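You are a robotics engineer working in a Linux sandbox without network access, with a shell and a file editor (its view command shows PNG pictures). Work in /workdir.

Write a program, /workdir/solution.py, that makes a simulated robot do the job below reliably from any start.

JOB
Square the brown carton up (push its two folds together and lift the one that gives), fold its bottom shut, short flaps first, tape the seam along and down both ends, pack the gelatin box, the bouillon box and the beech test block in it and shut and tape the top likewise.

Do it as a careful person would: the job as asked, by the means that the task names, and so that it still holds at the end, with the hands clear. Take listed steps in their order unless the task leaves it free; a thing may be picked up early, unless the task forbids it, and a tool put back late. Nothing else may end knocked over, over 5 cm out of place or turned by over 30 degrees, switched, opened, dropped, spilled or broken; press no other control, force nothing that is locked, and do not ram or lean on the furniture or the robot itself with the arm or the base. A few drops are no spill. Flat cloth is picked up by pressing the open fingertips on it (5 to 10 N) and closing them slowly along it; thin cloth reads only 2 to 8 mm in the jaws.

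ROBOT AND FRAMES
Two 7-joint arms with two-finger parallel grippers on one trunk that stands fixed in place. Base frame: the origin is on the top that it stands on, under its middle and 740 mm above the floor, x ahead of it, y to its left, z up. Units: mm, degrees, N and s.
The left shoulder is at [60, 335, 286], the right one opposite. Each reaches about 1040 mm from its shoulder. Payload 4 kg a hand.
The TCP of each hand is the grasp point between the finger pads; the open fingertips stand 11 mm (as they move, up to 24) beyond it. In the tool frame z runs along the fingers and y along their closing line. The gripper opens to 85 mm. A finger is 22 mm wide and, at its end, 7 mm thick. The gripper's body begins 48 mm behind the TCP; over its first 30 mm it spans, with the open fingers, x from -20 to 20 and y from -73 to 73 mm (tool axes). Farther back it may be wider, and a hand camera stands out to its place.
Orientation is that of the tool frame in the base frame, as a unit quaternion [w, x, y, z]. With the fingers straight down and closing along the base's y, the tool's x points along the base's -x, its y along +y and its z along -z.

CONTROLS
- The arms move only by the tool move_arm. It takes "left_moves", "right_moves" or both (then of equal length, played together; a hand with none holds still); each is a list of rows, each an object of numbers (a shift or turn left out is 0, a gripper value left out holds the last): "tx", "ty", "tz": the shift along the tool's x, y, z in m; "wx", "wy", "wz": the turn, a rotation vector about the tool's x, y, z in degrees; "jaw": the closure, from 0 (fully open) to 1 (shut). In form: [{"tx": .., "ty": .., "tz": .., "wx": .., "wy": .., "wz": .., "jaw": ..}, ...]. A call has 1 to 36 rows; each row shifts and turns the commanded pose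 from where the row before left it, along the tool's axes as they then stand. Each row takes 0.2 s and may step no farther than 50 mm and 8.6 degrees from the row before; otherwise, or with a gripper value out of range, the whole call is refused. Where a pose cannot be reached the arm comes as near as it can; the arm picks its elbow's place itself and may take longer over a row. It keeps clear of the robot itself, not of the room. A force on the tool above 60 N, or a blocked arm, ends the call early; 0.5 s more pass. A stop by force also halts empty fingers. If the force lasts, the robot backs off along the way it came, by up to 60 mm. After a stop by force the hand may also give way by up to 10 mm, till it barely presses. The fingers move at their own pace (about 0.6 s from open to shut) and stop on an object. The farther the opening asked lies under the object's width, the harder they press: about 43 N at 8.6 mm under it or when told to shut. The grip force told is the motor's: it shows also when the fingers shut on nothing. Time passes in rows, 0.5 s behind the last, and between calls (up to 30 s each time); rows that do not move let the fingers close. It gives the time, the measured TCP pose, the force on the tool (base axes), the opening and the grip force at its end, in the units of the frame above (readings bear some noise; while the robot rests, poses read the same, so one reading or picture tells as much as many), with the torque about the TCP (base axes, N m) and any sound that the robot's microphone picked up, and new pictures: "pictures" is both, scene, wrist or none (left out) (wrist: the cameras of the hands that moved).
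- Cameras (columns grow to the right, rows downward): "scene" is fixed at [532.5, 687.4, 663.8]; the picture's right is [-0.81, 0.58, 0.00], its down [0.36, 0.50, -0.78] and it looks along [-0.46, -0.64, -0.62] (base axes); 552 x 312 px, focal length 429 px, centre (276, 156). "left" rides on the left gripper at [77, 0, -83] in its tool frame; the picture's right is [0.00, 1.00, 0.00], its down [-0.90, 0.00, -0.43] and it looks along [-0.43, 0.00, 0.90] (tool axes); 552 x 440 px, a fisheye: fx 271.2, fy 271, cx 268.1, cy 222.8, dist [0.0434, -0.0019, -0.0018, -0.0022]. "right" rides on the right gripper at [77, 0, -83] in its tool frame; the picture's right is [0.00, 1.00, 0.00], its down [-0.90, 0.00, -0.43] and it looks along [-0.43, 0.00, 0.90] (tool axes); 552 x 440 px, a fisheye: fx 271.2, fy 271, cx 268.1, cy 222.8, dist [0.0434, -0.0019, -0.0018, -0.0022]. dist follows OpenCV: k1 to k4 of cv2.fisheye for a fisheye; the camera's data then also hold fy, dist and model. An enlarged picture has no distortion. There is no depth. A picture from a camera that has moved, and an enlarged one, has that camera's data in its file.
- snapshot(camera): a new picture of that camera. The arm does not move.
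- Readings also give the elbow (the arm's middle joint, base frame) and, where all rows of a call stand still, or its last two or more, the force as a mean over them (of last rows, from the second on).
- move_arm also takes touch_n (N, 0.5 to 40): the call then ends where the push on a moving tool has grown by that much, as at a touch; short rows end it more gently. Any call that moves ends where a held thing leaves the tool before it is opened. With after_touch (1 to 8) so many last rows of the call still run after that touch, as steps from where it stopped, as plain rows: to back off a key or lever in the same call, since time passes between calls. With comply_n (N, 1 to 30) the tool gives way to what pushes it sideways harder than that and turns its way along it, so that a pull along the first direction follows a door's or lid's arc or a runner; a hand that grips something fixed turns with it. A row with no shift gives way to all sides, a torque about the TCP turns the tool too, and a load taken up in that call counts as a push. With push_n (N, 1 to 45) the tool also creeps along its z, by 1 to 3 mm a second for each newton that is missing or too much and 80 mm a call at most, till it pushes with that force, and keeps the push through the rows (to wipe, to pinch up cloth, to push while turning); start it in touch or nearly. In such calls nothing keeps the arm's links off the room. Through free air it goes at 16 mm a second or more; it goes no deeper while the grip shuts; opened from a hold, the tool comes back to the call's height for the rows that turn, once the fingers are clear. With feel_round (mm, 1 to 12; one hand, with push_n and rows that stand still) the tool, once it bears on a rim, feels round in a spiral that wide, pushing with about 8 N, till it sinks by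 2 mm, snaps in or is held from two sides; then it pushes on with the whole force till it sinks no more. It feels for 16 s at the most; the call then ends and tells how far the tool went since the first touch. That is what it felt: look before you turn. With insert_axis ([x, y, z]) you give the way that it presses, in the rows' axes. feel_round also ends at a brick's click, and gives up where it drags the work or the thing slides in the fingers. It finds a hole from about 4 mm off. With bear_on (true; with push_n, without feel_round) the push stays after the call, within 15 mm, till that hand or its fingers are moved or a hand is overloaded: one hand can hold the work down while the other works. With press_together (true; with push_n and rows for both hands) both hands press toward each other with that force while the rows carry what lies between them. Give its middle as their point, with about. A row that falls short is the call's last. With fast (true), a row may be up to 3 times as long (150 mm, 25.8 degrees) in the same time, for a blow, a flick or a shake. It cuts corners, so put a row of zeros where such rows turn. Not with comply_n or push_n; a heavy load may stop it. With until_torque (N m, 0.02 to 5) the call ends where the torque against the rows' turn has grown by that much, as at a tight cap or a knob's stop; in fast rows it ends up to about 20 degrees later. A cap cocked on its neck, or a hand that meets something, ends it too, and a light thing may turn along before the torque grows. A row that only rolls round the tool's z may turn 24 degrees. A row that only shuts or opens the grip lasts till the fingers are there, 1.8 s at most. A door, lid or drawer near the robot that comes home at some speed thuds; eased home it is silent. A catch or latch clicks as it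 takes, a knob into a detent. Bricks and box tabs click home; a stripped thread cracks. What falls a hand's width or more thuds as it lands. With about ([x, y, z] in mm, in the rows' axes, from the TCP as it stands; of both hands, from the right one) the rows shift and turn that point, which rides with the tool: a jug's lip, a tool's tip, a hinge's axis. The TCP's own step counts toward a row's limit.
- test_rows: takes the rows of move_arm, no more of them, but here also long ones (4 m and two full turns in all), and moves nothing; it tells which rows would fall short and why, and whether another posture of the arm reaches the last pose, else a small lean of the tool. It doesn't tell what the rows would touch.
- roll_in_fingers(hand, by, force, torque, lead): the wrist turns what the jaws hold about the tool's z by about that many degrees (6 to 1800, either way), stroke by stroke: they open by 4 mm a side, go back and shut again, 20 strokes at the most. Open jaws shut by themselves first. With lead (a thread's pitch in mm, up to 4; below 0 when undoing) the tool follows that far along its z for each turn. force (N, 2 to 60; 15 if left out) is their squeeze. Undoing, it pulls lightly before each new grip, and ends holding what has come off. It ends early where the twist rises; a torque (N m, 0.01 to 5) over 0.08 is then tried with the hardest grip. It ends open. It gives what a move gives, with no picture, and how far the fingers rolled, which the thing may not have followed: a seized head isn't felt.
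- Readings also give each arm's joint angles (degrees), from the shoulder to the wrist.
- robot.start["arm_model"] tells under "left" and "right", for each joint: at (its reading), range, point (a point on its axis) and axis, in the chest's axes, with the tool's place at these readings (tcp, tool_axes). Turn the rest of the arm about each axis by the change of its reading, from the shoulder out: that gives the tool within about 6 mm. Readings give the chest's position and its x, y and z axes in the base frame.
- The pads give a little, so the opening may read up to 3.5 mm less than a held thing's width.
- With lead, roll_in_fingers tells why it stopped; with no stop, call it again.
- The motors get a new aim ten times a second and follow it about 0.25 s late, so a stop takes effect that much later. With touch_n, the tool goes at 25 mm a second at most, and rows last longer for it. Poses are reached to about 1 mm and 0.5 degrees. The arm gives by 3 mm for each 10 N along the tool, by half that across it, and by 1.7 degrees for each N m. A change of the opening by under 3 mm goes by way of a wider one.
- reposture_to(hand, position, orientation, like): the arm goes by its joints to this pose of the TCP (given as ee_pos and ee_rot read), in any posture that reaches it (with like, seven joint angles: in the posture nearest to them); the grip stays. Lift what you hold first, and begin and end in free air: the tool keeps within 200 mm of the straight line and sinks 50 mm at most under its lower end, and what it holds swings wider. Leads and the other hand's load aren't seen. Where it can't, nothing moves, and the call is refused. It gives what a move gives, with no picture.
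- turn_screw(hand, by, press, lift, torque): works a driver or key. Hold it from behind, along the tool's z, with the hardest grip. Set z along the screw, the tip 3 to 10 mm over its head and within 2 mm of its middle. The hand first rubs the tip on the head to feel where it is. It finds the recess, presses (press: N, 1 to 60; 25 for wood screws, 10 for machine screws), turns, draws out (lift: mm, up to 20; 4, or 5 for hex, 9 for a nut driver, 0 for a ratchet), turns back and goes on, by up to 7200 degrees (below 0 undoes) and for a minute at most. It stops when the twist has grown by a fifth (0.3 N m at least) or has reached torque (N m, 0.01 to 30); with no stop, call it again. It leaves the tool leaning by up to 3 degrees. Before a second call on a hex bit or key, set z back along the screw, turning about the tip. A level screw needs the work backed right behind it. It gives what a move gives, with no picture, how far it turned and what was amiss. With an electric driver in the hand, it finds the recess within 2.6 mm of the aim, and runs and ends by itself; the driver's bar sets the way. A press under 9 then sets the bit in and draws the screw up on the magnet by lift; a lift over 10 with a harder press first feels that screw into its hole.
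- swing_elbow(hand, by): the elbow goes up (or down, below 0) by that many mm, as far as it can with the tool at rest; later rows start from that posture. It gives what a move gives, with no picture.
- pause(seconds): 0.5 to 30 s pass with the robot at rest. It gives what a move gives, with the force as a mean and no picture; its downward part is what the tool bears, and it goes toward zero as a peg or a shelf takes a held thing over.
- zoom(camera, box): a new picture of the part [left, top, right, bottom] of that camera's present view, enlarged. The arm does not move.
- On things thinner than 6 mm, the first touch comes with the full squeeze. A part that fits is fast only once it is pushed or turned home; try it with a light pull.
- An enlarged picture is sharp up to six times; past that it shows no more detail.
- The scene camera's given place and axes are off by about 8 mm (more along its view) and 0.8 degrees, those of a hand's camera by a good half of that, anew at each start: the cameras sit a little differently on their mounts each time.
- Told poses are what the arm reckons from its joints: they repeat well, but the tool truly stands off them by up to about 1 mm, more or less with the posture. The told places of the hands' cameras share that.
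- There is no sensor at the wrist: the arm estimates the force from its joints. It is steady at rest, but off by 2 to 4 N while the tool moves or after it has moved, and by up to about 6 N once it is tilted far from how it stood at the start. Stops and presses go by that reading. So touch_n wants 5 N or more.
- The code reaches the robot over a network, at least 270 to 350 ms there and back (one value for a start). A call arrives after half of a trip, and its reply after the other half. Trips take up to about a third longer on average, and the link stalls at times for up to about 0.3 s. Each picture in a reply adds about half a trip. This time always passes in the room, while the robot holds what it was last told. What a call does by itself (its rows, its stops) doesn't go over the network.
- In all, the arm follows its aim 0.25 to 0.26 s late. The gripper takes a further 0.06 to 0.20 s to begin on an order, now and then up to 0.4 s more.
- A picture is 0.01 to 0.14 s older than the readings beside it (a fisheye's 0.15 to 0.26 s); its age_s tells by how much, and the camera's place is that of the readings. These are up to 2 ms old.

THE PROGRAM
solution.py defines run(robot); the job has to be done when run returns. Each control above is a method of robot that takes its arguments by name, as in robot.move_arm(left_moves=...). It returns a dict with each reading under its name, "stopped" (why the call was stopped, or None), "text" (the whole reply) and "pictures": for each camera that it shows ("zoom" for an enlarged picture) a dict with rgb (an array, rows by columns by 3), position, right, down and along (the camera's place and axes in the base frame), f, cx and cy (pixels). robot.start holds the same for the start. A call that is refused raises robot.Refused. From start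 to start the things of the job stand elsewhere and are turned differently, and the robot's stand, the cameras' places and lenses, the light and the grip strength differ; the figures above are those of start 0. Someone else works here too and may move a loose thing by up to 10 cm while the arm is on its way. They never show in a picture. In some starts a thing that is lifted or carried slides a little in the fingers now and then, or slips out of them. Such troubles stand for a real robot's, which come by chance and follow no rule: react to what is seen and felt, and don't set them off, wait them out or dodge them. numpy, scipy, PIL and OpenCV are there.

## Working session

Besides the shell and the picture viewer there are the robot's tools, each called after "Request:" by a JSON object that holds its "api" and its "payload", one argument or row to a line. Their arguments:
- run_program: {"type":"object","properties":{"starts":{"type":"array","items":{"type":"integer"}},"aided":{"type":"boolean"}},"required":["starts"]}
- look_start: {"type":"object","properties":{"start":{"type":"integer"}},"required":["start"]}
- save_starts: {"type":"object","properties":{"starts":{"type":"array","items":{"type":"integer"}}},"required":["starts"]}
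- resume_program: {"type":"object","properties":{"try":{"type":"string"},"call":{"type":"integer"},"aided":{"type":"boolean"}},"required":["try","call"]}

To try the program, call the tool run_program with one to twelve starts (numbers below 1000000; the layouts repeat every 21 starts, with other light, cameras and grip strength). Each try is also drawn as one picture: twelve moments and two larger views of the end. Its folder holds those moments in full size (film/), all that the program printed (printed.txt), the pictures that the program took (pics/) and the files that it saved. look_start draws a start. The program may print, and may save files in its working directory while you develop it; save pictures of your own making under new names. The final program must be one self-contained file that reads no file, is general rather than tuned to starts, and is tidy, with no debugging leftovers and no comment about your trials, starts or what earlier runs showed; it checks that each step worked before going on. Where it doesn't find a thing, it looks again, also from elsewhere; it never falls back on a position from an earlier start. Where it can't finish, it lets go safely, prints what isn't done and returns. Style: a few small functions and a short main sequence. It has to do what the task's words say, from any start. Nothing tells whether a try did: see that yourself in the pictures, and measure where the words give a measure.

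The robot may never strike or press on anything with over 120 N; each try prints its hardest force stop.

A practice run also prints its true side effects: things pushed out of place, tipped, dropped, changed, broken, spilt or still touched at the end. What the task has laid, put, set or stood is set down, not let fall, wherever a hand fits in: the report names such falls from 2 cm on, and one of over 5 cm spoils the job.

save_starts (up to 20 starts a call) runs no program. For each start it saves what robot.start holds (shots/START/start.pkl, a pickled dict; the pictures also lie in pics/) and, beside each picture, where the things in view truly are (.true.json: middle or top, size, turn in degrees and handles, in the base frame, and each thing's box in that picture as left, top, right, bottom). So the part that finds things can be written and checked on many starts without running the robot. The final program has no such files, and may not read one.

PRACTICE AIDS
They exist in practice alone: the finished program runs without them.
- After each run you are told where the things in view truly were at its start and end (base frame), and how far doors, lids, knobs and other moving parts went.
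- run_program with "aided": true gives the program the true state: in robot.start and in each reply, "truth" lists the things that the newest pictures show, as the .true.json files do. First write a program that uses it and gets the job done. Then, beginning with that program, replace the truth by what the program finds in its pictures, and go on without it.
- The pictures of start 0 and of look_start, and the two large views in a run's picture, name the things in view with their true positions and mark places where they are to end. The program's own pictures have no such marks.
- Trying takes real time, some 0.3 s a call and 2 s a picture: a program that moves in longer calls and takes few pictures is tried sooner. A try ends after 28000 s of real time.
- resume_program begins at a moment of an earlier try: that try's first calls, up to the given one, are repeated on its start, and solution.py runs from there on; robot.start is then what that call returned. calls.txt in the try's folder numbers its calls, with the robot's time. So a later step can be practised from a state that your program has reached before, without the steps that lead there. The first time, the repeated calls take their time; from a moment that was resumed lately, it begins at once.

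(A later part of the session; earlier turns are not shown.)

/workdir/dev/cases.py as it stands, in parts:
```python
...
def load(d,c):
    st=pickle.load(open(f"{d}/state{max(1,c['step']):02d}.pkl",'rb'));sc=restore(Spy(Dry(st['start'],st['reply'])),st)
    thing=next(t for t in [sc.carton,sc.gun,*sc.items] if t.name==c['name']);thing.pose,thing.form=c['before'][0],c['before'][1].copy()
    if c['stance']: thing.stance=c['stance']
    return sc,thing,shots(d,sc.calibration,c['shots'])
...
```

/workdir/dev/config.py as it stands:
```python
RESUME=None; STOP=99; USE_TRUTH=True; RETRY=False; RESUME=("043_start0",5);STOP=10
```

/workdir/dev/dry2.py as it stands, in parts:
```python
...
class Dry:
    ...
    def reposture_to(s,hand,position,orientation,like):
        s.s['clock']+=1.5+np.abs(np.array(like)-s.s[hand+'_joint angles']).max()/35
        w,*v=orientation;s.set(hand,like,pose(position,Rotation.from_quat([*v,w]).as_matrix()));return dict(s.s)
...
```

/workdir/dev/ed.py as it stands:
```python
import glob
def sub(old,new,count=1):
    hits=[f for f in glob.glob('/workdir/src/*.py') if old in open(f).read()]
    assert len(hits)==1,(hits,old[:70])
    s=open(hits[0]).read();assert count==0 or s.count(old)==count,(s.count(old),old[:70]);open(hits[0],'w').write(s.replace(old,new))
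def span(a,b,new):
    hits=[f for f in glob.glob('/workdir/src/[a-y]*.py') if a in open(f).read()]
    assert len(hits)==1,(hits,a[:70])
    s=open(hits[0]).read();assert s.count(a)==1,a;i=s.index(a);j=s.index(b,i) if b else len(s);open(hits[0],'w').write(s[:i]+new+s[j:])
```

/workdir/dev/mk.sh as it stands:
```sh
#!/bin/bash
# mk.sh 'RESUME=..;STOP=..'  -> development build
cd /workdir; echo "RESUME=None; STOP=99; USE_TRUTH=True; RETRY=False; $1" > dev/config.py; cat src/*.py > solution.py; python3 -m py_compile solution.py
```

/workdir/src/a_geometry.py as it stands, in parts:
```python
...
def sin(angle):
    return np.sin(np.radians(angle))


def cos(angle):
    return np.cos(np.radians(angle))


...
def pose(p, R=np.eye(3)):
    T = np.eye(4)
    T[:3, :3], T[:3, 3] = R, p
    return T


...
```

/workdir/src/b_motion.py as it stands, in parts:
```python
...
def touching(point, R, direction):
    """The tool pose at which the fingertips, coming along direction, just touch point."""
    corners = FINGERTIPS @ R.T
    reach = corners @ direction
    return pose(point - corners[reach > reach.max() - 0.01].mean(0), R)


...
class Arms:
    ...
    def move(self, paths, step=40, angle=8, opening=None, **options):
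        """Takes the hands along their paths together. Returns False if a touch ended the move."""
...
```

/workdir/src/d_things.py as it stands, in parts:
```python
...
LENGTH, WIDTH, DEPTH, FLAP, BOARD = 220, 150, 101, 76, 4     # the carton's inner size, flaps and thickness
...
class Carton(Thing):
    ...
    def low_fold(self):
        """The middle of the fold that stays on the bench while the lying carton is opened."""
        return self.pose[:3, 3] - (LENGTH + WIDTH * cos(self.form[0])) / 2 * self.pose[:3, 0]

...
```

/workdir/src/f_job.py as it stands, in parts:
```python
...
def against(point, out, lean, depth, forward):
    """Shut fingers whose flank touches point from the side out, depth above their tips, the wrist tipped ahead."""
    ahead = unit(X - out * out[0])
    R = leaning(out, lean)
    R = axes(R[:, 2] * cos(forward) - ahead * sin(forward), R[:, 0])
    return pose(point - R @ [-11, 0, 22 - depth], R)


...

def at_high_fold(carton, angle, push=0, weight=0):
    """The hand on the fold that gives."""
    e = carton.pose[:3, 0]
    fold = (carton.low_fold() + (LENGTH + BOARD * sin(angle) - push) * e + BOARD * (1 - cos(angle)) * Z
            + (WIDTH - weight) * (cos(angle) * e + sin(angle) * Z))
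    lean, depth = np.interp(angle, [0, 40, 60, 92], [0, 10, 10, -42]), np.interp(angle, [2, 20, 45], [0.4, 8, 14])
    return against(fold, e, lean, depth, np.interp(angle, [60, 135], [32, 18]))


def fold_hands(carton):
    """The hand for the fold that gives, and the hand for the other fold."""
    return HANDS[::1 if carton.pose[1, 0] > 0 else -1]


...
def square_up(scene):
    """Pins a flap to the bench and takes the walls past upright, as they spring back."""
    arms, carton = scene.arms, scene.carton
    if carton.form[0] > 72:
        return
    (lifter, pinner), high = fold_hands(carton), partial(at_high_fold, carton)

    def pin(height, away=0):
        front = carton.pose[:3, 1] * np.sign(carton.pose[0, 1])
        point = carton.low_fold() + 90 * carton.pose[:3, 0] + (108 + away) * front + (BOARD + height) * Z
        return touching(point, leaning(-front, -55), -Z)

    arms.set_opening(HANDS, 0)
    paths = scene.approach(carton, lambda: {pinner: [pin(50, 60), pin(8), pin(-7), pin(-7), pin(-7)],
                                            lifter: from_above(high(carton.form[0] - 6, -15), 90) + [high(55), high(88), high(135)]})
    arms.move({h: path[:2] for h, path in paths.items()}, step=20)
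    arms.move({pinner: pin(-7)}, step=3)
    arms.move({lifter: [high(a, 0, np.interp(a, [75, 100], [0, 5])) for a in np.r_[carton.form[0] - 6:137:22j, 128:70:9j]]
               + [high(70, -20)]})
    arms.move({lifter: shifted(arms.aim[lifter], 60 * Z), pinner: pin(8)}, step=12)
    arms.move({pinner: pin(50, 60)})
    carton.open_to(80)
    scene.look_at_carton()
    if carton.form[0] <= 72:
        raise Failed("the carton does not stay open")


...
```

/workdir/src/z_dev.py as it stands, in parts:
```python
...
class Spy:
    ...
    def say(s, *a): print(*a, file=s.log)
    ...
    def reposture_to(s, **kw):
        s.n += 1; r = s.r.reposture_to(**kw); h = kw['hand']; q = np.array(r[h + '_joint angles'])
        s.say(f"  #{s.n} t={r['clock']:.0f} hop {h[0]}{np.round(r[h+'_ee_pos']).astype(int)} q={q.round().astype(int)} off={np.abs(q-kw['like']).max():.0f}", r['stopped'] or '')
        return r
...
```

Request:
{"api": "resume_program", "payload": {
  "try": "043_start0",
  "call": 104,
  "aided": true
}}

```text
start 0: the program ran to its end; ended at 403 s after 34 calls; force stops 0; side effects: none; picture: runs/044_start0/film.png
truly, at the start (base frame, mm): brown carton middle [142.0, 80.0, 2.0], turned 90.0 degrees; gelatin box middle [57.0, -193.0, 15.0], turned -5.0 degrees; brown carton inside top [187.0, 80.0, 79.0], turned 90.0 degrees; bouillon box middle [163.0, -244.0, 16.0], turned 6.0 degrees; beech test block middle [262.0, -197.0, 18.0], turned 138.0 degrees; brown carton front bottom flap middle [231.0, 80.0, 2.0], turned to 0.0 degrees (shut 90.0, open 0.0); brown carton back bottom flap middle [231.0, 230.0, 11.0], turned to 0.0 degrees (shut 90.0, open 0.0); brown carton left bottom flap middle [227.0, 45.0, 8.0],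 turned to 0.0 degrees (shut 90.0, open 0.0); brown carton right bottom flap middle [227.0, 265.0, 4.0], turned to -0.0 degrees (shut 90.0, open 0.0)
truly, at the end (base frame, mm): brown carton middle [213.0, -72.0, 2.0], turned 92.0 degrees; gelatin box middle [16.0, -160.0, 15.0], turned 135.0 degrees; bouillon box middle [-65.0, -208.0, 16.0], turned 135.0 degrees; beech test block middle [-80.0, -96.0, 18.0], turned 0.0 degrees; brown carton back bottom flap middle [300.0, -19.0, 146.0], turned to 0.4 degrees (shut 90.0, open 0.0); brown carton back wall middle [211.0, -22.0, 147.0], turned to 109.9 degrees (shut 90.0, open 0.0); brown carton back top flap middle [122.0, -25.0, 147.0], turned to 0.0 degrees (shut 90.0, open 0.0); brown carton right bottom flap middle [293.0, 68.0, 74.0], turned to -0.0 degrees (shut 90.0, open 0.0); brown carton left bottom flap middle [300.0, -156.0, 75.0], turned to 0.2 degrees (shut 90.0, open 0.0); brown carton right wall middle [208.0, 65.0, 74.0], turned to 70.1 degrees (shut 90.0, open 0.0); brown carton left wall middle [216.0, -159.0, 75.0], turned to 70.1 degrees (shut 90.0, open 0.0); brown carton right top flap middle [123.0, 62.0, 73.0], turned to -0.0 degrees (shut 90.0, open 0.0); brown carton left top flap middle [131.0, -162.0, 75.0], turned to 0.0 degrees (shut 90.0, open 0.0)
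truly, parts that move: brown carton front bottom flap turns from 90 (shut) to 0 (open) degrees: 0 at the start, -0.1 to 0.2 on the way, -0 at the end; brown carton back bottom flap turns from 90 (shut) to 0 (open) degrees: 0 at the start, 0 to 0.4 on the way, 0.4 at the end; brown carton left bottom flap turns from 90 (shut) to 0 (open) degrees: 0 at the start, 0 to 0.3 on the way, 0.2 at the end; brown carton right bottom flap turns from 90 (shut) to 0 (open) degrees: -0 at the start, -0 to -0 on the way, -0 at the end; brown carton left wall turns from 90 (shut) to 0 (open) degrees: 2 at the start, 2 to 81.2 on the way, 70.1 at the end; brown carton left top flap turns from 90 (shut) to 0 (open) degrees: 0 at the start, 0 to 0 on the way, 0 at the end; brown carton back wall turns from 90 (shut) to 0 (open) degrees: 178 at the start, 98.8 to 178 on the way, 109.9 at the end; brown carton back top flap turns from 90 (shut) to 0 (open) degrees: 0 at the start, 0 to 0 on the way, 0 at the end
FAILED 6 square it up Failed('the carton does not stay open')
reached 6 call 138 clock 402 real 121
```

```bash
cd /workdir; cat runs/044_start0/log.txt | grep -v hop | cut -c1-180 | head -20; grep -n "def R(" -A6 runs/024_start0/solution.py | cut -c1-200;  grep -n "def L(" -A4 runs/024_start0/solution.py | cut -c1-200; cut -c1-200 runs/024_start0/printed.txt | tail -32
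```

```text
STEP 5 push the carton open: call 104 clock 310 real 0
  #105 t=313 l[299.8  63.4 442.4] F[1 0 0] w=0.0/34 r[ 299.7 -239.   442.2] F[3 1 1] w=0.0/34
see carton [108, 109] ok=True q=[0.68, 0.0] 0.3s at [211.2   2.9] 89.5 [2.8 0.  0. ] ERR [0.  1.5] -1.5 true form [2. 0. 0.]
  #110 t=324 l[219.9 214.   23.4] F[0 1 2] w=0.0/35 r[ 227.3 -207.9   23.9] F[1 0 0] w=0.0/34
  #111 t=327 l[218.8 198.1  23.3] F[ 0 26  0] w=0.0/32 r[ 224.5 -192.4   24.4] F[  4 -26   1] w=0.0/33
  #112 t=330 l[215.2 193.   63.1] F[ 1 25  4] w=0.0/33
  #113 t=338 l[215.8 206.   66.7] F[ 0 -1 -1] w=0.0/34 r[ 227.6 -208.9   23. ] F[1 1 0] w=0.0/34
  #114 t=340 l[215.9 207.  156.8] F[0 0 0] w=0.0/34 r[ 227.3 -209.4  113.3] F[2 1 1] w=0.0/35
see carton [116, 118] ok=True q=[0.96, 0.0] 0.2s at [211.4  -6.6] 92.5 [28.8  0.   0. ] ERR [ 0.6 -0.7] 0.5 true form [28.7  0.   0. ]
STEP 6 square it up: call 118 clock 347 real 54
see carton [124, 125] ok=True q=[0.91, 0.01] 0.3s at [209.7 -12.3] 91.5 [27.4  0.   0. ] ERR [-5.   1.2] -0.5 true form [28.7  0.   0. ]
  #126 t=370 l[210.2 204.2  68.4] F[-1  0  1] w=0.0/35 r[334.7 -89.   34.7] F[4 0 0] w=0.0/35
  #127 t=371 r[335.1 -89.   25.2] F[ 3 -3 14] w=0.0/34
  #128 t=380 l[211.3  71.9 160.9] F[0 0 0] w=0.0/34
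  #129 t=381 l[210.3 122.4 151.4] F[-1 -2  0] w=0.0/34
  #130 t=383 l[210.6 123.  211.2] F[ 0 -1 -2] w=0.0/34 r[335.2 -88.6  34.8] F[ 4  0 -1] w=0.0/34
  #131 t=384 r[394.2 -86.4  76.9] F[1 1 2] w=0.0/34
see carton [136, 138] ok=True q=[0.96, 0.01] 0.2s at [212. -46.] 91.5 [71.2  0.   0. ] ERR [0.5 0. ] -0.5 true form [70.1  0.   0. ]
Traceback (most recent call last):
  File "solution.py", line 1410, in run
   truth: c:[198.0, -1.0, 2.0] yaw91.0 tilt0 bbf:0 fbf:0.1 lbf:0 rbf:-0 btf:0 ftf:0 ltf:0 bw:178 lw:2 rw:2
posture right (array([  37.4,   32. ,    7.4,  119.7,  -22. ,   59.4, -102.6]), 24, 155)
travel 2 hops 9s t=34 r p=[ 212.  -133.7  103.5] err=[ 0.   0.1 -0.2],0.3 F=[ 3.   0.6 -2.2] w=0.0 q=[  38   32    8  120  -22   59 -102]
posture left (array([-130. ,  -46. , -111.4,  129.7,  -33. ,   70.7,  -44.9]), 14, 68)
travel 1 hops 10s t=44 l p=[203.  282.6 104.1] err=[0.2 0.2 0.3],0.4 F=[ 0.  -0.4 -1.1] w=0.0 q=[-129  -48 -109  130  -34   72  -42]
go t=48 l p=[204.  267.3  23.7] err=[ 0.7 11.9 -0.1],2.1 F=[-1.6 29.8 -0.7] w=0.0 q=[-131  -59 -120  131  -48   65  -39]
go t=48 r p=[ 209.8 -122.9   23.9] err=[ -1.8 -13.1   0.2],1.8 F=[  4.1 -30.7   6.2] w=0.0 q=[ 39  44   6 119 -26  49 -99]
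go t=52 l p=[203.6 260.2  69.3] err=[0.2 9.8 1.5],1.6 F=[-0.4 25.3  5.6] w=0.0 q=[-127  -52 -114  130  -40   70  -45]
   truth: c:[197.0, -2.0, 2.0] yaw90.0 tilt0 bbf:0 fbf:0.1 lbf:0 rbf:-0 btf:0 ftf:0 ltf:0 rtf:-0 bw:160.1 lw:19.9 rw:19.9
go t=58 l p=[198.2 210.8 130.1] err=[-0.4  0.4  0.8],0.3 F=[-0.5  4.3  0.2] w=0.0 q=[-123  -41 -111  128  -37   79  -48]
go t=58 r p=[ 212.  -126.3   23.3] err=[-0.2 -0.2 -0.4],0.4 F=[ 1.3 -2.3  0.2] w=0.0 q=[ 34  44   4 121 -29  47 -92]
   truth: c:[197.0, -3.0, 3.0] yaw92.0 tilt0 bbf:0 fbf:0.1 lbf:0 rbf:-0 btf:0 ftf:0 ltf:0 rtf:-0 bw:125.7 lw:54.3 rw:54.3
go t=61 l p=[198.8 138.3 158.2] err=[-1.   0.2  0.3],0.3 F=[-1.6  2.  -0.5] w=0.0 q=[-110  -39 -110  122  -41   86  -62]
go t=61 r p=[ 215.1 -132.5   23.8] err=[ 0.5 -0.9  1.2],0.1 F=[ 2.6 -3.7  3.2] w=0.0 q=[ 12  52  -6 120 -32  50 -67]
   truth: c:[194.0, -3.0, 13.0] yaw93.0 tilt2 bbf:0.1 fbf:0.1 lbf:0 rbf:-0 btf:0 ftf:0 ltf:0 rtf:-0 bw:97.3 lw:82.7 rw:82.7
   truth: c:[197.0, -3.0, 2.0] yaw91.0 tilt0 bbf:0.1 fbf:0.2 lbf:0 rbf:-0 btf:0 ftf:0.1 ltf:0 rtf:-0 bw:150.5 lw:29.6 rw:29.5
posture right (array([ 15.2,  74.7, -36.4,  54.5,   2.5, 102.2, 138.5]), 15, 104)
travel 2 hops 13s t=80 r p=[379.5 -23.3  76.6] err=[-0.  -0.5 -0. ],0.2 F=[ 2.9  1.6 -1.1] w=0.0 q=[ 15  75 -38  54   3 102 138]
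go t=84 r p=[319.8 -24.   25.6] err=[ 0.3 -0.1  6. ],0.4 F=[ 3.6 -1.5 13.7] w=0.0 q=[ 14  76 -38  68   4  88 137]
   truth: c:[197.0, -3.0, 2.0] yaw91.0 tilt0 bbf:0.1 fbf:-0 lbf:0 rbf:-0 btf:0 ftf:0.1 ltf:0 rtf:-0 bw:150.5 lw:29.5 rw:29.5
go t=88 l p=[198.5 130.5 159.3] err=[-1.4  0.2  0.8],0.3 F=[ 0.8  2.1 -1.1] w=0.0 q=[-109  -39 -110  122  -42   86  -64]
   truth: c:[197.0, -3.0, 2.0] yaw91.0 tilt0 bbf:0.1 fbf:-0.1 lbf:0 rbf:-0 btf:0 ftf:0.1 ltf:0 rtf:-0 bw:92.3 lw:87.7 rw:87.7
go t=92 l p=[204.9  61.6 141.7] err=[-0.3  0.2  0.9],0.2 F=[-0.8  0.6 -0.3] w=0.0 q=[-105  -44 -115  116  -50   88  -72]
   truth: c:[197.0, -3.0, 2.0] yaw91.0 tilt0 bbf:0.1 fbf:-0 lbf:0 rbf:-0 btf:0 ftf:0.1 ltf:0 rtf:-0 bw:61.6 lw:118.4 rw:118.4
   truth: c:[197.0, -3.0, 2.0] yaw91.0 tilt0 bbf:0.1 fbf:-0.1 lbf:0 rbf:-0 btf:0 ftf:0.1 ltf:0 rtf:-0 bw:121 lw:59 rw:59
go t=102 l p=[204.6  29.  117.9] err=[-1.3  3.6  5.5],0.3 F=[-2.6 13.2 14.2] w=0.0 q=[-104  -48 -118  113  -55   88  -73]
   truth: c:[197.0, -4.0, 2.0] yaw92.0 tilt0 bbf:0.1 fbf:-0 lbf:0 rbf:-0 btf:0 ftf:0.1 ltf:0 rtf:-0 bw:45 lw:135 rw:135
   truth: c:[197.0, -4.0, 2.0] yaw92.0 tilt0 bbf:0.1 fbf:-0 lbf:0 rbf:-0 btf:0 ftf:0.1 ltf:0 rtf:-0 bw:98.9 lw:81.1 rw:81.1
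go t=113 l p=[204.2  21.  116. ] err=[-2.1 19.7 42.6],2.0 F=[-0.8 -0.5  2.5] w=0.0 q=[-105  -50 -118  111  -56   90  -73] stops so far: 1, the hardest at 78 N stopped in row 12 (left hand): the force 
   truth: c:[198.0, -15.0, 2.0] yaw94.0 tilt0 bbf:0.1 fbf:-0 lbf:0 rbf:-0 btf:0 ftf:0.1 ltf:0 rtf:-0 bw:45 lw:135 rw:135
   truth: c:[199.0, -33.0, 2.0] yaw95.0 tilt0 bbf:0.1 fbf:-0 lbf:0 rbf:-0 btf:0 ftf:0.2 ltf:1.3 rtf:-0 bw:47.7 lw:132.3 rw:132.3
255.6956126689911
```

```bash
cd /workdir; python3 - <<'E'
import sys;sys.path.insert(0,'dev')
from ed import *
span("def at_high_fold(","def fold_hands",'''def at_high_fold(carton, angle, push=0):
    """The hand on the fold that gives: under it with the fingers' flank, and past upright with their tips."""
    e = carton.pose[:3, 0]
    foot = carton.low_fold() + (LENGTH - push) * e + BOARD * Z
    along, normal = cos(angle) * e + sin(angle) * Z, sin(angle) * e - cos(angle) * Z
    lean, depth = np.interp(angle, [0, 40], [0, 10]), np.interp(angle, [2, 20, 45], [0.4, 8, 14])
    T = against(foot + WIDTH * along + BOARD * normal, e, lean, depth, 32)
    return T if angle < 90 else touching(foot + (WIDTH - 18) * along + BOARD * normal, T[:3, :3], -normal)


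''')
sub('''    arms.move({lifter: [high(a, 0, np.interp(a, [75, 100], [0, 5])) for a in np.r_[carton.form[0] - 6:137:22j, 128:70:9j]]
               + [high(70, -20)]})
''','''    arms.move({lifter: [high(a) for a in np.linspace(carton.form[0] - 6, 127, 20)]})
    arms.move({lifter: [high(a) for a in range(129, 144, 2)]}, touch_n=10)
    arms.move({lifter: [high(a) for a in np.linspace(128, 70, 9)] + [high(70, -20)]})
''')
E
dev/mk.sh 'RESUME=("044_start0",6);STOP=10'
```

```text
(no output)
```

Request:
{"api": "resume_program", "payload": {
  "try": "044_start0",
  "call": 118,
  "aided": true
}}

```text
start 0: the program ran to its end; ended at 583 s after 79 calls; force stops 0; side effects: none; picture: runs/045_start0/film.png
truly, at the start (base frame, mm): brown carton middle [142.0, 80.0, 2.0], turned 90.0 degrees; gelatin box middle [57.0, -193.0, 15.0], turned -5.0 degrees; brown carton inside top [187.0, 80.0, 79.0], turned 90.0 degrees; bouillon box middle [163.0, -244.0, 16.0], turned 6.0 degrees; beech test block middle [262.0, -197.0, 18.0], turned 138.0 degrees; brown carton front bottom flap middle [231.0, 80.0, 2.0], turned to 0.0 degrees (shut 90.0, open 0.0); brown carton back bottom flap middle [231.0, 230.0, 11.0], turned to 0.0 degrees (shut 90.0, open 0.0); brown carton left bottom flap middle [227.0, 45.0, 8.0], turned to 0.0 degrees (shut 90.0, open 0.0); brown carton right bottom flap middle [227.0, 265.0, 4.0], turned to -0.0 degrees (shut 90.0, open 0.0)
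truly, at the end (base frame, mm): brown carton middle [240.0, -165.0, 127.0], turned 1.0 degrees; gelatin box middle [16.0, -160.0, 15.0], turned 135.0 degrees; bouillon box middle [-65.0, -208.0, 16.0], turned 135.0 degrees; beech test block middle [-80.0, -96.0, 18.0], turned 0.0 degrees; brown carton back bottom flap middle [242.0, -38.0, 205.0], turned to 43.9 degrees (shut 90.0, open 0.0); brown carton front bottom flap middle [240.0, -139.0, 204.0], turned to 44.3 degrees (shut 90.0, open 0.0); brown carton right bottom flap middle [315.0, -86.0, 175.0], turned to 87.8 degrees (shut 90.0, open 0.0); brown carton back wall middle [241.0, -12.0, 127.0], turned to 91.5 degrees (shut 90.0, open 0.0); brown carton left bottom flap middle [167.0, -91.0, 175.0], turned to 87.9 degrees (shut 90.0, open 0.0); brown carton right wall middle [353.0, -86.0, 127.0], turned to 88.5 degrees (shut 90.0, open 0.0); brown carton back top flap middle [241.0, -13.0, 38.0], turned to 1.7 degrees (shut 90.0, open 0.0); brown carton front top flap middle [240.0, -164.0, 38.0], turned to 1.4 degrees (shut 90.0, open 0.0); brown carton right top flap middle [353.0, -87.0, 42.0], turned to -0.0 degrees (shut 90.0, open 0.0)
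truly, parts that move: brown carton front bottom flap turns from 90 (shut) to 0 (open) degrees: 0 at the start, -0.2 to 87.8 on the way, 44.3 at the end; brown carton back bottom flap turns from 90 (shut) to 0 (open) degrees: 0 at the start, 0 to 86.9 on the way, 43.9 at the end; brown carton left bottom flap turns from 90 (shut) to 0 (open) degrees: 0 at the start, 0 to 164.8 on the way, 87.9 at the end; brown carton right bottom flap turns from 90 (shut) to 0 (open) degrees: -0 at the start, -0 to 161.9 on the way, 87.8 at the end; brown carton back wall turns from 90 (shut) to 0 (open) degrees: 178 at the start, 45 to 178 on the way, 91.5 at the end; brown carton right wall turns from 90 (shut) to 0 (open) degrees: 2 at the start, 2 to 135 on the way, 88.5 at the end; brown carton right top flap turns from 90 (shut) to 0 (open) degrees: -0 at the start, -0 to -0 on the way, -0 at the end; brown carton back top flap turns from 90 (shut) to 0 (open) degrees: 0 at the start, 0 to 1.7 on the way, 1.7 at the end
reached 10 call 197 clock 583 real 292
```

```bash
cd /workdir; cat > dev/lg.sh <<'E'
#!/bin/bash
# lg.sh RUN [from-step] : compact log
d=$(ls -d /workdir/runs/$1* | tail -1); sed -n "/STEP ${2:-}/,\$p" $d/log.txt | grep -v ' hop .*off=[0-9] $' | grep -vE '^ +(File|try:|~|\^|raise|return)|^Traceback|^$' | sed -E 's/stopped in row ([0-9]+) \((.)[a-z]* hand\): the force on the tool changed.*/TOUCH \2\1/; s/true form/true/; s/ +/ /g; s/\[ /[/g; s/ \]/]/g; s/ok=True //; s/ [0-9.]+s at/ at/' | cut -c1-190
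E
chmod +x dev/lg.sh; dev/lg.sh 045
```

```text
STEP 6 square it up: call 118 clock 347 real 0
see carton [121, 122] q=[0.92, 0.01] at [209.7 -12.3] 91.8 [27.4 0. 0.] ERR [-5. 1.2] -0.2 true [28.7 0. 0.]
 #123 t=368 l[209.7 204.3 68.3] F[0 0 0] w=0.0/34 r[334.7 -88.3 34.8] F[2 1 0] w=0.0/34
 #124 t=370 r[335.8 -88.7 25.6] F[4 -2 16] w=0.0/33
 #125 t=375 l[219.3 -23.8 132.2] F[-1 0 2] w=0.0/34
 #126 t=377 l[220.2 -39.9 119.5] F[0 1 2] w=0.0/34 TOUCH l7
 #127 t=380 l[209.5 123.8 147.8] F[0 0 0] w=0.0/34
 #128 t=382 l[209.9 123.7 208.8] F[-1 0 0] w=0.0/34 r[335.5 -89.1 40.9] F[4 0 -2] w=0.0/34
 #129 t=383 r[395. -86.3 82.7] F[3 1 -2] w=0.0/34
see carton [131, 133] q=[0.96, 0.01] at [211. -58.] 92.5 [78.5 0. 0.] ERR [1.3 1.4] 0.5 true [79.4 0. 0.]
STEP 7 stand it bottom up: call 133 clock 399 real 59
 #134 t=401 l[299.4 63.4 442.7] F[0 0 0] w=24.8/0 r[299.4 -239.6 442.2] F[1 2 -2] w=24.8/0
see carton [141, 142] q=[0.98, 0.02] at [217. -58.7] 91.5 [78.7 0. 0.] ERR [0.3 -4.5] -0.5 true [79.4 0. 0.]
 #143 t=433 l[191. 88.6 102.] F[-1 2 2] w=24.8/0 r[200.9 -208. 102.2] F[3 0 -1] w=24.8/0
 #144 t=435 l[191.3 77.9 103.4] F[-1 26 5] w=25.8/3 r[201.3 -199.4 100.7] F[4 -25 3] w=25.8/4
 #145 t=440 l[222.8 137.1 114.2] F[-1 25 4] w=25.5/2 r[223.6 -136.8 113.8] F[1 -25 -4] w=25.8/3
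 #146 t=442 l[223.3 137.3 104.] F[0 4 3] w=24.8/0 r[223.3 -137.6 103.5] F[1 -4 -2] w=24.8/0 TOUCH l6
 #147 t=445 l[222.5 191.6 104.1] F[0 0 2] w=24.8/0 r[222.7 -192.4 103.3] F[0 -2 -2] w=24.8/0
see carton [154, 160] q=[0.91, -0.6] at [246.8 0.3] 89.2 [92. 0. 0.5] ERR [0.4 -0.8] -0.8 true [90.1 0.1 0.2]
STEP 8 turn it for taping: call 160 clock 474 real 135
 #162 t=481 l[349.8 419.8 379.9] F[1 -1 1] w=85.3/0
 #163 t=482 r[299.1 -239.6 442.7] F[2 1 -2] w=44.9/0
see carton [165] q=[0.89, -0.18] at [248. -4.6] 88.7 [91.3 0.1 1.7] ERR [-4.5 -2.] -1.3 true [90.1 0.1 0.2]
 #166 t=493 r[323.1 -0.3 239.5] F[0 2 -1] w=44.9/0
 #167 t=495 r[322.9 -0.2 239.5] F[0 2 0] w=3.7/38
 #168 t=500 r[230. -164.4 240.2] F[2 0 -2] w=3.7/38
 #169 t=501 r[230. -164.5 240.3] F[0 1 -2] w=44.9/0
 #170 t=502 r[230.1 -164.9 310.5] F[2 1 1] w=44.9/0
see carton [172, 174] q=[0.95, -0.2] at [242. -90.5] 0.5 [84.1 0.1 2.7] ERR [2.8 -1.8] 0.5 true [82.2 0.1 0.1]
STEP 9 fold the bottom shut: call 174 clock 513 real 185
 #175 t=515 l[299.4 62.7 442.8] F[2 0 0] w=25.5/0 r[299.6 -239. 442.3] F[2 0 -1] w=24.8/0
see carton [178, 179] q=[0.87, -0.23] at [237.7 -88.2] -1.0 [81.7 0.1 2.1] ERR [-1.5 0.5] -1.0 true [82.2 0.1 0.1]
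 #180 t=532 l[396.1 -88.3 248.9] F[0 -1 0] w=25.5/0 r[82.5 -88.8 249.6] F[0 0 -1] w=24.8/0
 #181 t=540 l[322.6 -87.9 143.4] F[-3 1 0] w=25.5/0 r[156.3 -89.4 143.8] F[3 -2 0] w=24.8/0
 #182 t=544 l[288.5 -88.9 207.5] F[0 0 -2] w=25.5/0 r[189.1 -88.7 207.4] F[1 0 0] w=24.8/0
 #183 t=546 l[289.2 -88.2 307.2] F[0 -1 -2] w=25.5/0 r[189. -89.3 306.3] F[0 1 -1] w=24.8/0
 #184 t=547 l[289.1 -88.3 306.8] F[0 -1 -1] w=42.5/0 r[188.9 -89.1 306.3] F[-1 1 -1] w=42.2/0
see carton [188, 189] q=[0.93, -0.0] at [237.7 -90.2] 0.2 [85.5 90. 0.1] ERR [-2.7 -1.1] -0.7 true [88.7 87.2 0.1]
 #190 t=565 l[238.5 35.8 247.9] F[2 0 1] w=42.5/0 r[242.4 -214.1 247.7] F[1 2 0] w=42.2/0
 #191 t=571 l[240.1 -65.9 205.8] F[0 2 8] w=42.8/1 r[241.5 -112.3 205.3] F[0 -2 2] w=42.2/1
 #192 t=573 l[238.8 -19.1 239.4] F[0 -1 1] w=42.5/0 r[241.5 -158.1 239.1] F[2 1 -1] w=42.2/0
 #193 t=575 l[239.4 -19.8 307.5] F[1 0 -1] w=42.5/0 r[241.4 -157.9 307.1] F[0 1 0] w=42.2/0
see carton [195, 197] q=[0.96, 0.0] at [240.4 -89.] 0.5 [86.7 87.2 45.5] ERR [-0.3 -1.] -0.5 true [88.5 87.8 44.1]
```

```bash
cd /workdir; dev/mk.sh 'RESUME=("045_start0",10);STOP=99'
```

```text
(no output)
```

Request:
{"api": "resume_program", "payload": {
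  "try": "045_start0",
  "call": 197,
  "aided": true
}}

```text
refused: call: 1 to 196 in that try
```

```bash
cd /workdir; dev/lg.sh 046 | head -90
```

```text
ls: cannot access '/workdir/runs/046*': No such file or directory
sed: can't read /log.txt: No such file or directory
```

```bash
cd /workdir; tail -3 runs/045_start0/calls.txt; tail -4 runs/045_start0/log.txt | cut -c1-80; tail -2 runs/044_start0/calls.txt;  tail -2 runs/043_start0/calls.txt; grep -oE '#1[3-6][0-9] t=[0-9]+ hop.*' runs/045_start0/log.txt
```

```text
194 578.4 s snapshot
195 582.8 s reposture_to
196 583.1 s snapshot
  #193 t=575 l[239.4 -19.8 307.5] F[ 1  0 -1] w=42.5/0 r[ 241.4 -157.9  307.1] F
  #194 t=578 hop l[299  64 442] q=[ -30   17  -86   80    3   90 -120] off=4 
  #196 t=583 hop r[ 299 -239  443] q=[ -73   28 -116   88    9   99 -108] off=3 
see carton [195, 197] ok=True q=[0.96, 0.0] 0.2s at [240.4 -89. ] 0.5 [86.7 87.2
137 402.0 s reposture_to
138 402.4 s snapshot
119 351.6 s reposture_to
120 351.9 s snapshot
#130 t=396 hop r[ 299 -240  443] q=[ 83 -17  59  90  -2  99 -91] off=6 
#132 t=399 hop l[299  63 443] q=[ -18   42 -116   80 -147 -100   27] off=1 
#135 t=409 hop l[786 309 351] q=[-22  57 -60 106 -23 -83 -16] off=3 
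#136 t=416 hop l[329 115  84] q=[-30  77 -10 132 104 -67 -54] off=2 
#137 t=418 hop l[190 124 101] q=[-28  82  -2 137 123 -65 -60] off=1 
#138 t=423 hop r[ 637 -435  378] q=[ 30  11  31 108  61  24 -85] off=1 
#139 t=428 hop r[ 374 -271   78] q=[-22  40   6 126 124 -53 -79] off=2 
#140 t=430 hop r[ 203 -243  102] q=[-38  74   5 123 146 -79 -77] off=2 
#148 t=447 hop l[418 293  64] q=[-58  65 -19 124 116 -51   1] off=1 
#149 t=449 hop l[592 437 172] q=[-65  50 -33 113  99 -41 -18] off=1 
#151 t=452 hop l[701 442 235] q=[-56  43 -48 105  73  -8 -41] off=3 
#152 t=455 hop l[700 346 305] q=[-48  36 -63  97  54  26 -71] off=1 
#153 t=459 hop l[299  64 443] q=[ -29   17  -86   80    3   90 -121] off=4 
#155 t=462 hop r[ 321 -170  118] q=[-45  68 -21 128 126 -58   5] off=1 
#156 t=463 hop r[ 454 -242   57] q=[-40  57 -18 119 116 -48  -4] off=1 
#157 t=465 hop r[ 598 -336   92] q=[-36  46 -15 110 105 -37 -13] off=0 
#158 t=467 hop r[ 778 -469  421] q=[-25  24  -9  91  84 -16 -30] off=1 
#159 t=474 hop r[ 299 -240  443] q=[ 84 -17  59  90  -2  99 -92] off=5 
#161 t=479 hop l[350 420 380] q=[ -93   22 -102   93   21   91  -54] off=2 
#164 t=491 hop r[323   0 310] q=[ 92  22  58  88 -19  80  58] off=6 
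```

```bash
cd /workdir; python3 - <<'E'
import sys,pickle;sys.path.insert(0,'dev')
from ed import *
sub('''        s.n += 1; r = s.r.reposture_to(**kw); h''','''        try: r = s.r.reposture_to(**kw)
        except s.Refused as e: s.say('  REFUSED', kw['hand'], np.round(kw['position']), np.round(kw['like']), e); raise
        s.n += 1; h''')
f='runs/045_start0/state10.pkl';st=pickle.load(open(f,'rb'));st['n']=196;pickle.dump(st,open(f,'wb'))
E
dev/mk.sh 'RESUME=("045_start0",10);STOP=99'
```

```text
(no output)
```

Request:
{"api": "resume_program", "payload": {
  "try": "045_start0",
  "call": 196,
  "aided": true
}}

```text
start 0: the program ran to its end; ended at 941 s after 143 calls; force stops 0; side effects: loan bouillon is still touched; picture: runs/046_start0/film.png
truly, at the start (base frame, mm): brown carton middle [142.0, 80.0, 2.0], turned 90.0 degrees; gelatin box middle [57.0, -193.0, 15.0], turned -5.0 degrees; brown carton inside top [187.0, 80.0, 79.0], turned 90.0 degrees; bouillon box middle [163.0, -244.0, 16.0], turned 6.0 degrees; beech test block middle [262.0, -197.0, 18.0], turned 138.0 degrees; brown carton front bottom flap middle [231.0, 80.0, 2.0], turned to 0.0 degrees (shut 90.0, open 0.0); brown carton back bottom flap middle [231.0, 230.0, 11.0], turned to 0.0 degrees (shut 90.0, open 0.0); brown carton left bottom flap middle [227.0, 45.0, 8.0], turned to 0.0 degrees (shut 90.0, open 0.0); brown carton right bottom flap middle [227.0, 265.0, 4.0], turned to -0.0 degrees (shut 90.0, open 0.0)
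truly, at the end (base frame, mm): brown carton middle [228.0, -165.0, 52.0], turned 180.0 degrees; gelatin box middle [198.0, -111.0, 22.0], turned 90.0 degrees; bouillon box middle [-241.0, -79.0, 644.0], turned 30.0 degrees; beech test block middle [-80.0, -96.0, 18.0], turned 0.0 degrees; brown carton front top flap middle [228.0, -189.0, 133.0], turned to -38.5 degrees (shut 90.0, open 0.0); brown carton left top flap middle [341.0, -88.0, 137.0], turned to 0.0 degrees (shut 90.0, open 0.0)
truly, parts that move: brown carton front bottom flap turns from 90 (shut) to 0 (open) degrees: 0 at the start, -0.1 to 90.3 on the way, 90.2 at the end; brown carton back bottom flap turns from 90 (shut) to 0 (open) degrees: 0 at the start, 0 to 90.3 on the way, 90.1 at the end; brown carton left bottom flap turns from 90 (shut) to 0 (open) degrees: 0 at the start, 0 to 165.9 on the way, 89.9 at the end; brown carton right bottom flap turns from 90 (shut) to 0 (open) degrees: -0 at the start, -0 to 160.5 on the way, 89.9 at the end; brown carton back wall turns from 90 (shut) to 0 (open) degrees: 151.3 at the start, 45 to 151.3 on the way, 89.8 at the end; brown carton back top flap turns from 90 (shut) to 0 (open) degrees: 0 at the start, -76 to 2.7 on the way, -37.7 at the end; brown carton right wall turns from 90 (shut) to 0 (open) degrees: 28.7 at the start, 28.7 to 135 on the way, 90.2 at the end; brown carton left wall turns from 90 (shut) to 0 (open) degrees: 28.7 at the start, 28.7 to 135 on the way, 90.2 at the end
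FAILED 14 pack the bouillon box Failed('an arm finds no way')
reached 14 call 334 clock 940 real 536
```

```bash
cd /workdir; dev/lg.sh 046 | head -90
```

```text
STEP 10 tape the bottom: call 196 clock 583 real 0
 #199 t=592 l[349.6 420.4 379.8] F[1 -1 0] w=85.3/0 r[349.9 -419.7 379.5] F[1 0 0] w=85.3/0
see tape gun [205] q=[0.92, -0.07] at [178. 534.1] -169.5 [] ERR [4.7 -0.3] 0.5 true []
 #206 t=610 l[155.3 529.2 30.5] F[-1 0 0] w=54.4/0
 #207 t=611 l[155.3 529.2 30.9] F[-1 0 1] w=22.1/43
 #208 t=613 l[155.9 529.8 141.4] F[-1 0 -6] w=22.1/43
see carton [214, 215] q=[0.97, -0.08] at [241.6 -88.] 0.8 [91.2 87.8 45.1] ERR [0.3 2.] -0.2 true [88.7 88. 44.]
 #216 t=629 r[307.4 -93.1 249.8] F[2 0 1] w=85.3/0
 #217 t=632 r[309.6 -93.2 193.3] F[4 2 12] w=86.7/5
 #218 t=635 l[119.8 -89.5 329.] F[0 0 -2] w=22.1/43
 #219 t=637 l[143.8 -90. 328.9] F[-7 -1 -2] w=22.1/43
 #220 t=640 l[148.6 -89. 374.8] F[-6 -1 -5] w=22.1/43 heard: rip, rip
 #221 t=641 l[152.4 -89.5 375.5] F[-8 0 -4] w=22.1/43
 #222 t=643 l[159.4 -89.9 394.3] F[-3 0 2] w=22.1/42 heard: rip
 #223 t=644 l[170.4 -89.4 394.2] F[-3 0 8] w=22.1/42
 #224 t=647 l[214.8 -88.3 394.3] F[-3 0 9] w=22.1/43 heard: rip, rip
 #225 t=650 l[265.4 -87.8 394.4] F[-3 1 10] w=22.1/43 heard: rip
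 #226 t=652 r[308. -93.8 197.4] F[2 0 -2] w=85.3/0 stopped in row 3 (right hand): the held thing left the tool; the commanded pose is now the
 #227 t=654 r[308.6 -93. 228.4] F[2 2 -4] w=85.3/0
 #228 t=656 r[262.8 -149.2 216.3] F[1 -1 0] w=17.7/0
 #229 t=658 r[263.3 -148.2 204.] F[2 1 21] w=17.7/1
 #230 t=661 l[314.7 -86.7 392.3] F[-3 0 1] w=22.1/43 heard: rip
 #231 t=666 l[410.4 -84.8 372.3] F[-1 0 5] w=22.1/43 heard: rip, rip
 #232 t=670 l[496.4 -82.9 333.9] F[-3 2 4] w=22.1/43 heard: rip, rip
 #233 t=673 l[513.8 -83.1 318.4] F[-1 1 -4] w=22.1/43
 #234 t=675 l[507. -81.9 321.9] F[5 1 -4] w=22.1/42 heard: rip
 #235 t=676 l[502.7 -81.6 322.4] F[9 0 -3] w=22.1/42
 #236 t=679 l[500.5 -81.3 281.2] F[9 2 -2] w=22.1/43 heard: rip
 #237 t=680 l[479.2 -82.6 296.1] F[9 0 -5] w=22.4/43
 #238 t=681 l[462.4 -82.1 307.9] F[11 0 -4] w=22.4/43 heard: snap
 #239 t=684 l[498.6 -84.3 305.5] F[-1 0 -3] w=22.4/43
 #240 t=685 l[500.7 -83.3 405.1] F[0 1 -3] w=22.4/43
 #241 t=687 r[262.8 -153.4 264.4] F[2 0 -2] w=17.7/0
 #243 t=692 r[349.8 -420.2 379.9] F[1 0 0] w=85.3/0
 #246 t=699 l[155.1 529.7 50.8] F[-1 0 -5] w=22.1/43
 #247 t=702 l[155. 530.3 30.8] F[-2 0 -3] w=22.1/43 TOUCH l9
 #248 t=703 l[155.3 529.7 31.] F[0 0 -1] w=30.3/0
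 #249 t=706 l[155.3 529.9 141.] F[-2 0 -1] w=30.3/0
see carton [251, 254] q=[0.97, 0.01] at [241.4 -89.] 1.5 [89.2 88. 90.] ERR [-0.1 -1.] 0.5 true [90.2 90. 90.2]
STEP 11 turn the carton over: call 254 clock 714 real 242
 #255 t=717 l[299.4 63.4 442.2] F[1 0 1] w=25.5/0 r[299.1 -239.3 442.3] F[-1 0 0] w=25.2/0
see carton [262, 263] q=[0.96, 0.02] at [244.4 -87.5] 0.8 [90.2 90. 90.2] ERR [3. 0.4] -0.2 true [90.2 90. 90.2]
 #264 t=748 l[244.4 25.4 98.3] F[-1 3 2] w=25.5/0 r[248.9 -201.1 98.4] F[1 -2 -1] w=25.2/0
 #265 t=751 l[246. 15.5 97.3] F[-1 25 2] w=25.8/2 r[250.1 -192.1 97.5] F[2 -25 2] w=25.8/4
 #266 t=758 l[236.4 14.7 89.9] F[-1 23 2] w=25.5/2 r[236.4 -192. 88.6] F[2 -21 -3] w=26.5/3
 #267 t=760 l[236.2 15.2 80.5] F[-1 6 2] w=25.2/0 r[235.7 -193.3 77.3] F[3 -6 -2] w=25.2/0 TOUCH l6
 #268 t=763 l[235.9 69.2 80.1] F[-1 2 1] w=25.2/0 r[235.9 -247.2 77.8] F[3 0 -4] w=25.2/0
see carton [273, 277] q=[0.96, 0.0] at [229. -90.5] 0.0 [89.8 0. 4.] ERR [-0.3 -1.5] 0.0 true [89.8 0. 0.9]
STEP 12 open the top wide: call 277 clock 789 real 352
 #278 t=791 l[299. 63. 442.5] F[0 0 0] w=42.2/0 r[299.3 -239.5 442.7] F[1 2 0] w=42.2/0
see carton [285, 286] q=[0.94, 0.04] at [226.8 -89.] -0.2 [88.8 0. 5.4] ERR [-2.5 0.] -0.2 true [89.8 0. 0.9]
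 #287 t=818 l[228.7 -34.2 176.] F[1 0 1] w=42.2/0 r[228.6 -143.5 176.1] F[0 0 0] w=42.2/0
 #288 t=822 l[229.3 24.9 138.4] F[-2 0 8] w=42.5/1 r[229.5 -202.8 137.6] F[3 -1 6] w=42.5/1
 #289 t=824 l[229.1 0.1 169.9] F[0 1 0] w=42.2/0 r[230. -178.1 170.5] F[1 0 -3] w=42.2/0
 #290 t=826 l[229.2 0.6 233.4] F[0 0 0] w=42.2/0 r[228.4 -178.6 233.3] F[1 0 0] w=42.2/0
see carton [292, 294] q=[0.95, 0.0] at [228.8 -89.] -0.5 [89.8 0. -38.] ERR [0.5 -1.] -0.5 true [89.8 0. -38.1]
STEP 13 pack the gelatin box: call 294 clock 834 real 408
 #297 t=846 l[350.2 419.9 380.2] F[0 -1 1] w=85.3/0 r[349.9 -420. 379.8] F[0 1 1] w=85.3/0
see gelatin box [303] q=[0.91, 0.01] at [17.5 -160.] 135.0 [] ERR [-1.1 -1.1] 0.0 true []
 #304 t=863 l[15.8 -160. 35.8] F[1 -1 1] w=85.3/0
 #305 t=865 l[16. -159.9 36.1] F[1 -2 0] w=58.5/0
 #306 t=867 l[16. -159.9 36.1] F[1 -1 0] w=54.4/0
 #307 t=868 l[16.2 -159.8 36.4] F[1 -1 1] w=52.4/4
 #308 t=870 l[16.2 -159.8 36.6] F[1 -1 0] w=51.3/11
 #309 t=872 l[16. -160. 145.7] F[2 -1 -1] w=51.3/10
see carton [313] q=[0.97, 0.04] at [230.3 -91.] -0.0 [88.3 0. -40.1] ERR [2. -3.] 0.0 true [89.8 0. -38.1]
 #315 t=883 l[196.1 -111.2 63.6] F[0 1 0] w=51.3/11
 #316 t=886 l[196. -111.4 43.8] F[1 2 2] w=51.3/11 TOUCH l9
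 #317 t=887 l[196.1 -111.5 43.7] F[2 1 1] w=59.5/0
 #318 t=890 l[196.6 -111.2 244.2] F[-1 0 0] w=59.5/0
STEP 14 pack the bouillon box: call 318 clock 890 real 473
 #320 t=900 l[350.2 420.3 379.6] F[0 0 -1] w=85.3/0 r[349.9 -420. 379.9] F[2 2 0] w=85.3/0
 #322 t=911 hop l[-60 202 520] q=[57 -54 -33 92 -4 95 -48] off=15 
see bouillon box [325] q=[0.93, 0.0] at [-66.5 -206.5] -45.3 [] ERR [-2.1 0.] -0.3 true []
 #326 t=921 l[-64.8 -208.4 38.1] F[1 0 2] w=78.5/0
 #327 t=923 l[-64.9 -207.9 38.4] F[0 0 1] w=49.3/0
 #328 t=924 l[-64.9 -207.9 38.4] F[1 0 1] w=46.2/0
 #329 t=926 l[-64.8 -207.9 39.] F[1 0 2] w=44.5/4
 #330 t=928 l[-64.8 -208. 39.1] F[1 0 4] w=43.2/15
 #331 t=930 l[-65.1 -207.8 148.] F[0 0 -2] w=43.2/14
 REFUSED left [-228. -39. 745.] [13. -1. -142. 58. 53. 78. -5.] it found no way there; nothing moved
 REFUSED left [-228. -39. 745.] [13. -1. -142. 58. 53. 78. -5.] it found no way there; nothing moved
 REFUSED left [-228. -39. 745.] [13. -1. -142. 58. 53. 78. -5.] it found no way there; nothing moved
 REFUSED left [-228. -39. 745.] [13. -1. -142. 58. 53. 78. -5.] it found no way there; nothing moved
 REFUSED left [-237. -49. 701.] [10. -4. -140. 59. 46. 79. -6.] it found no way there; nothing moved
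 go((a + b) / 2, b)
 go((a + b) / 2, b)
 go(a, (a + b) / 2)
<run_path>.Failed: an arm finds no way
```

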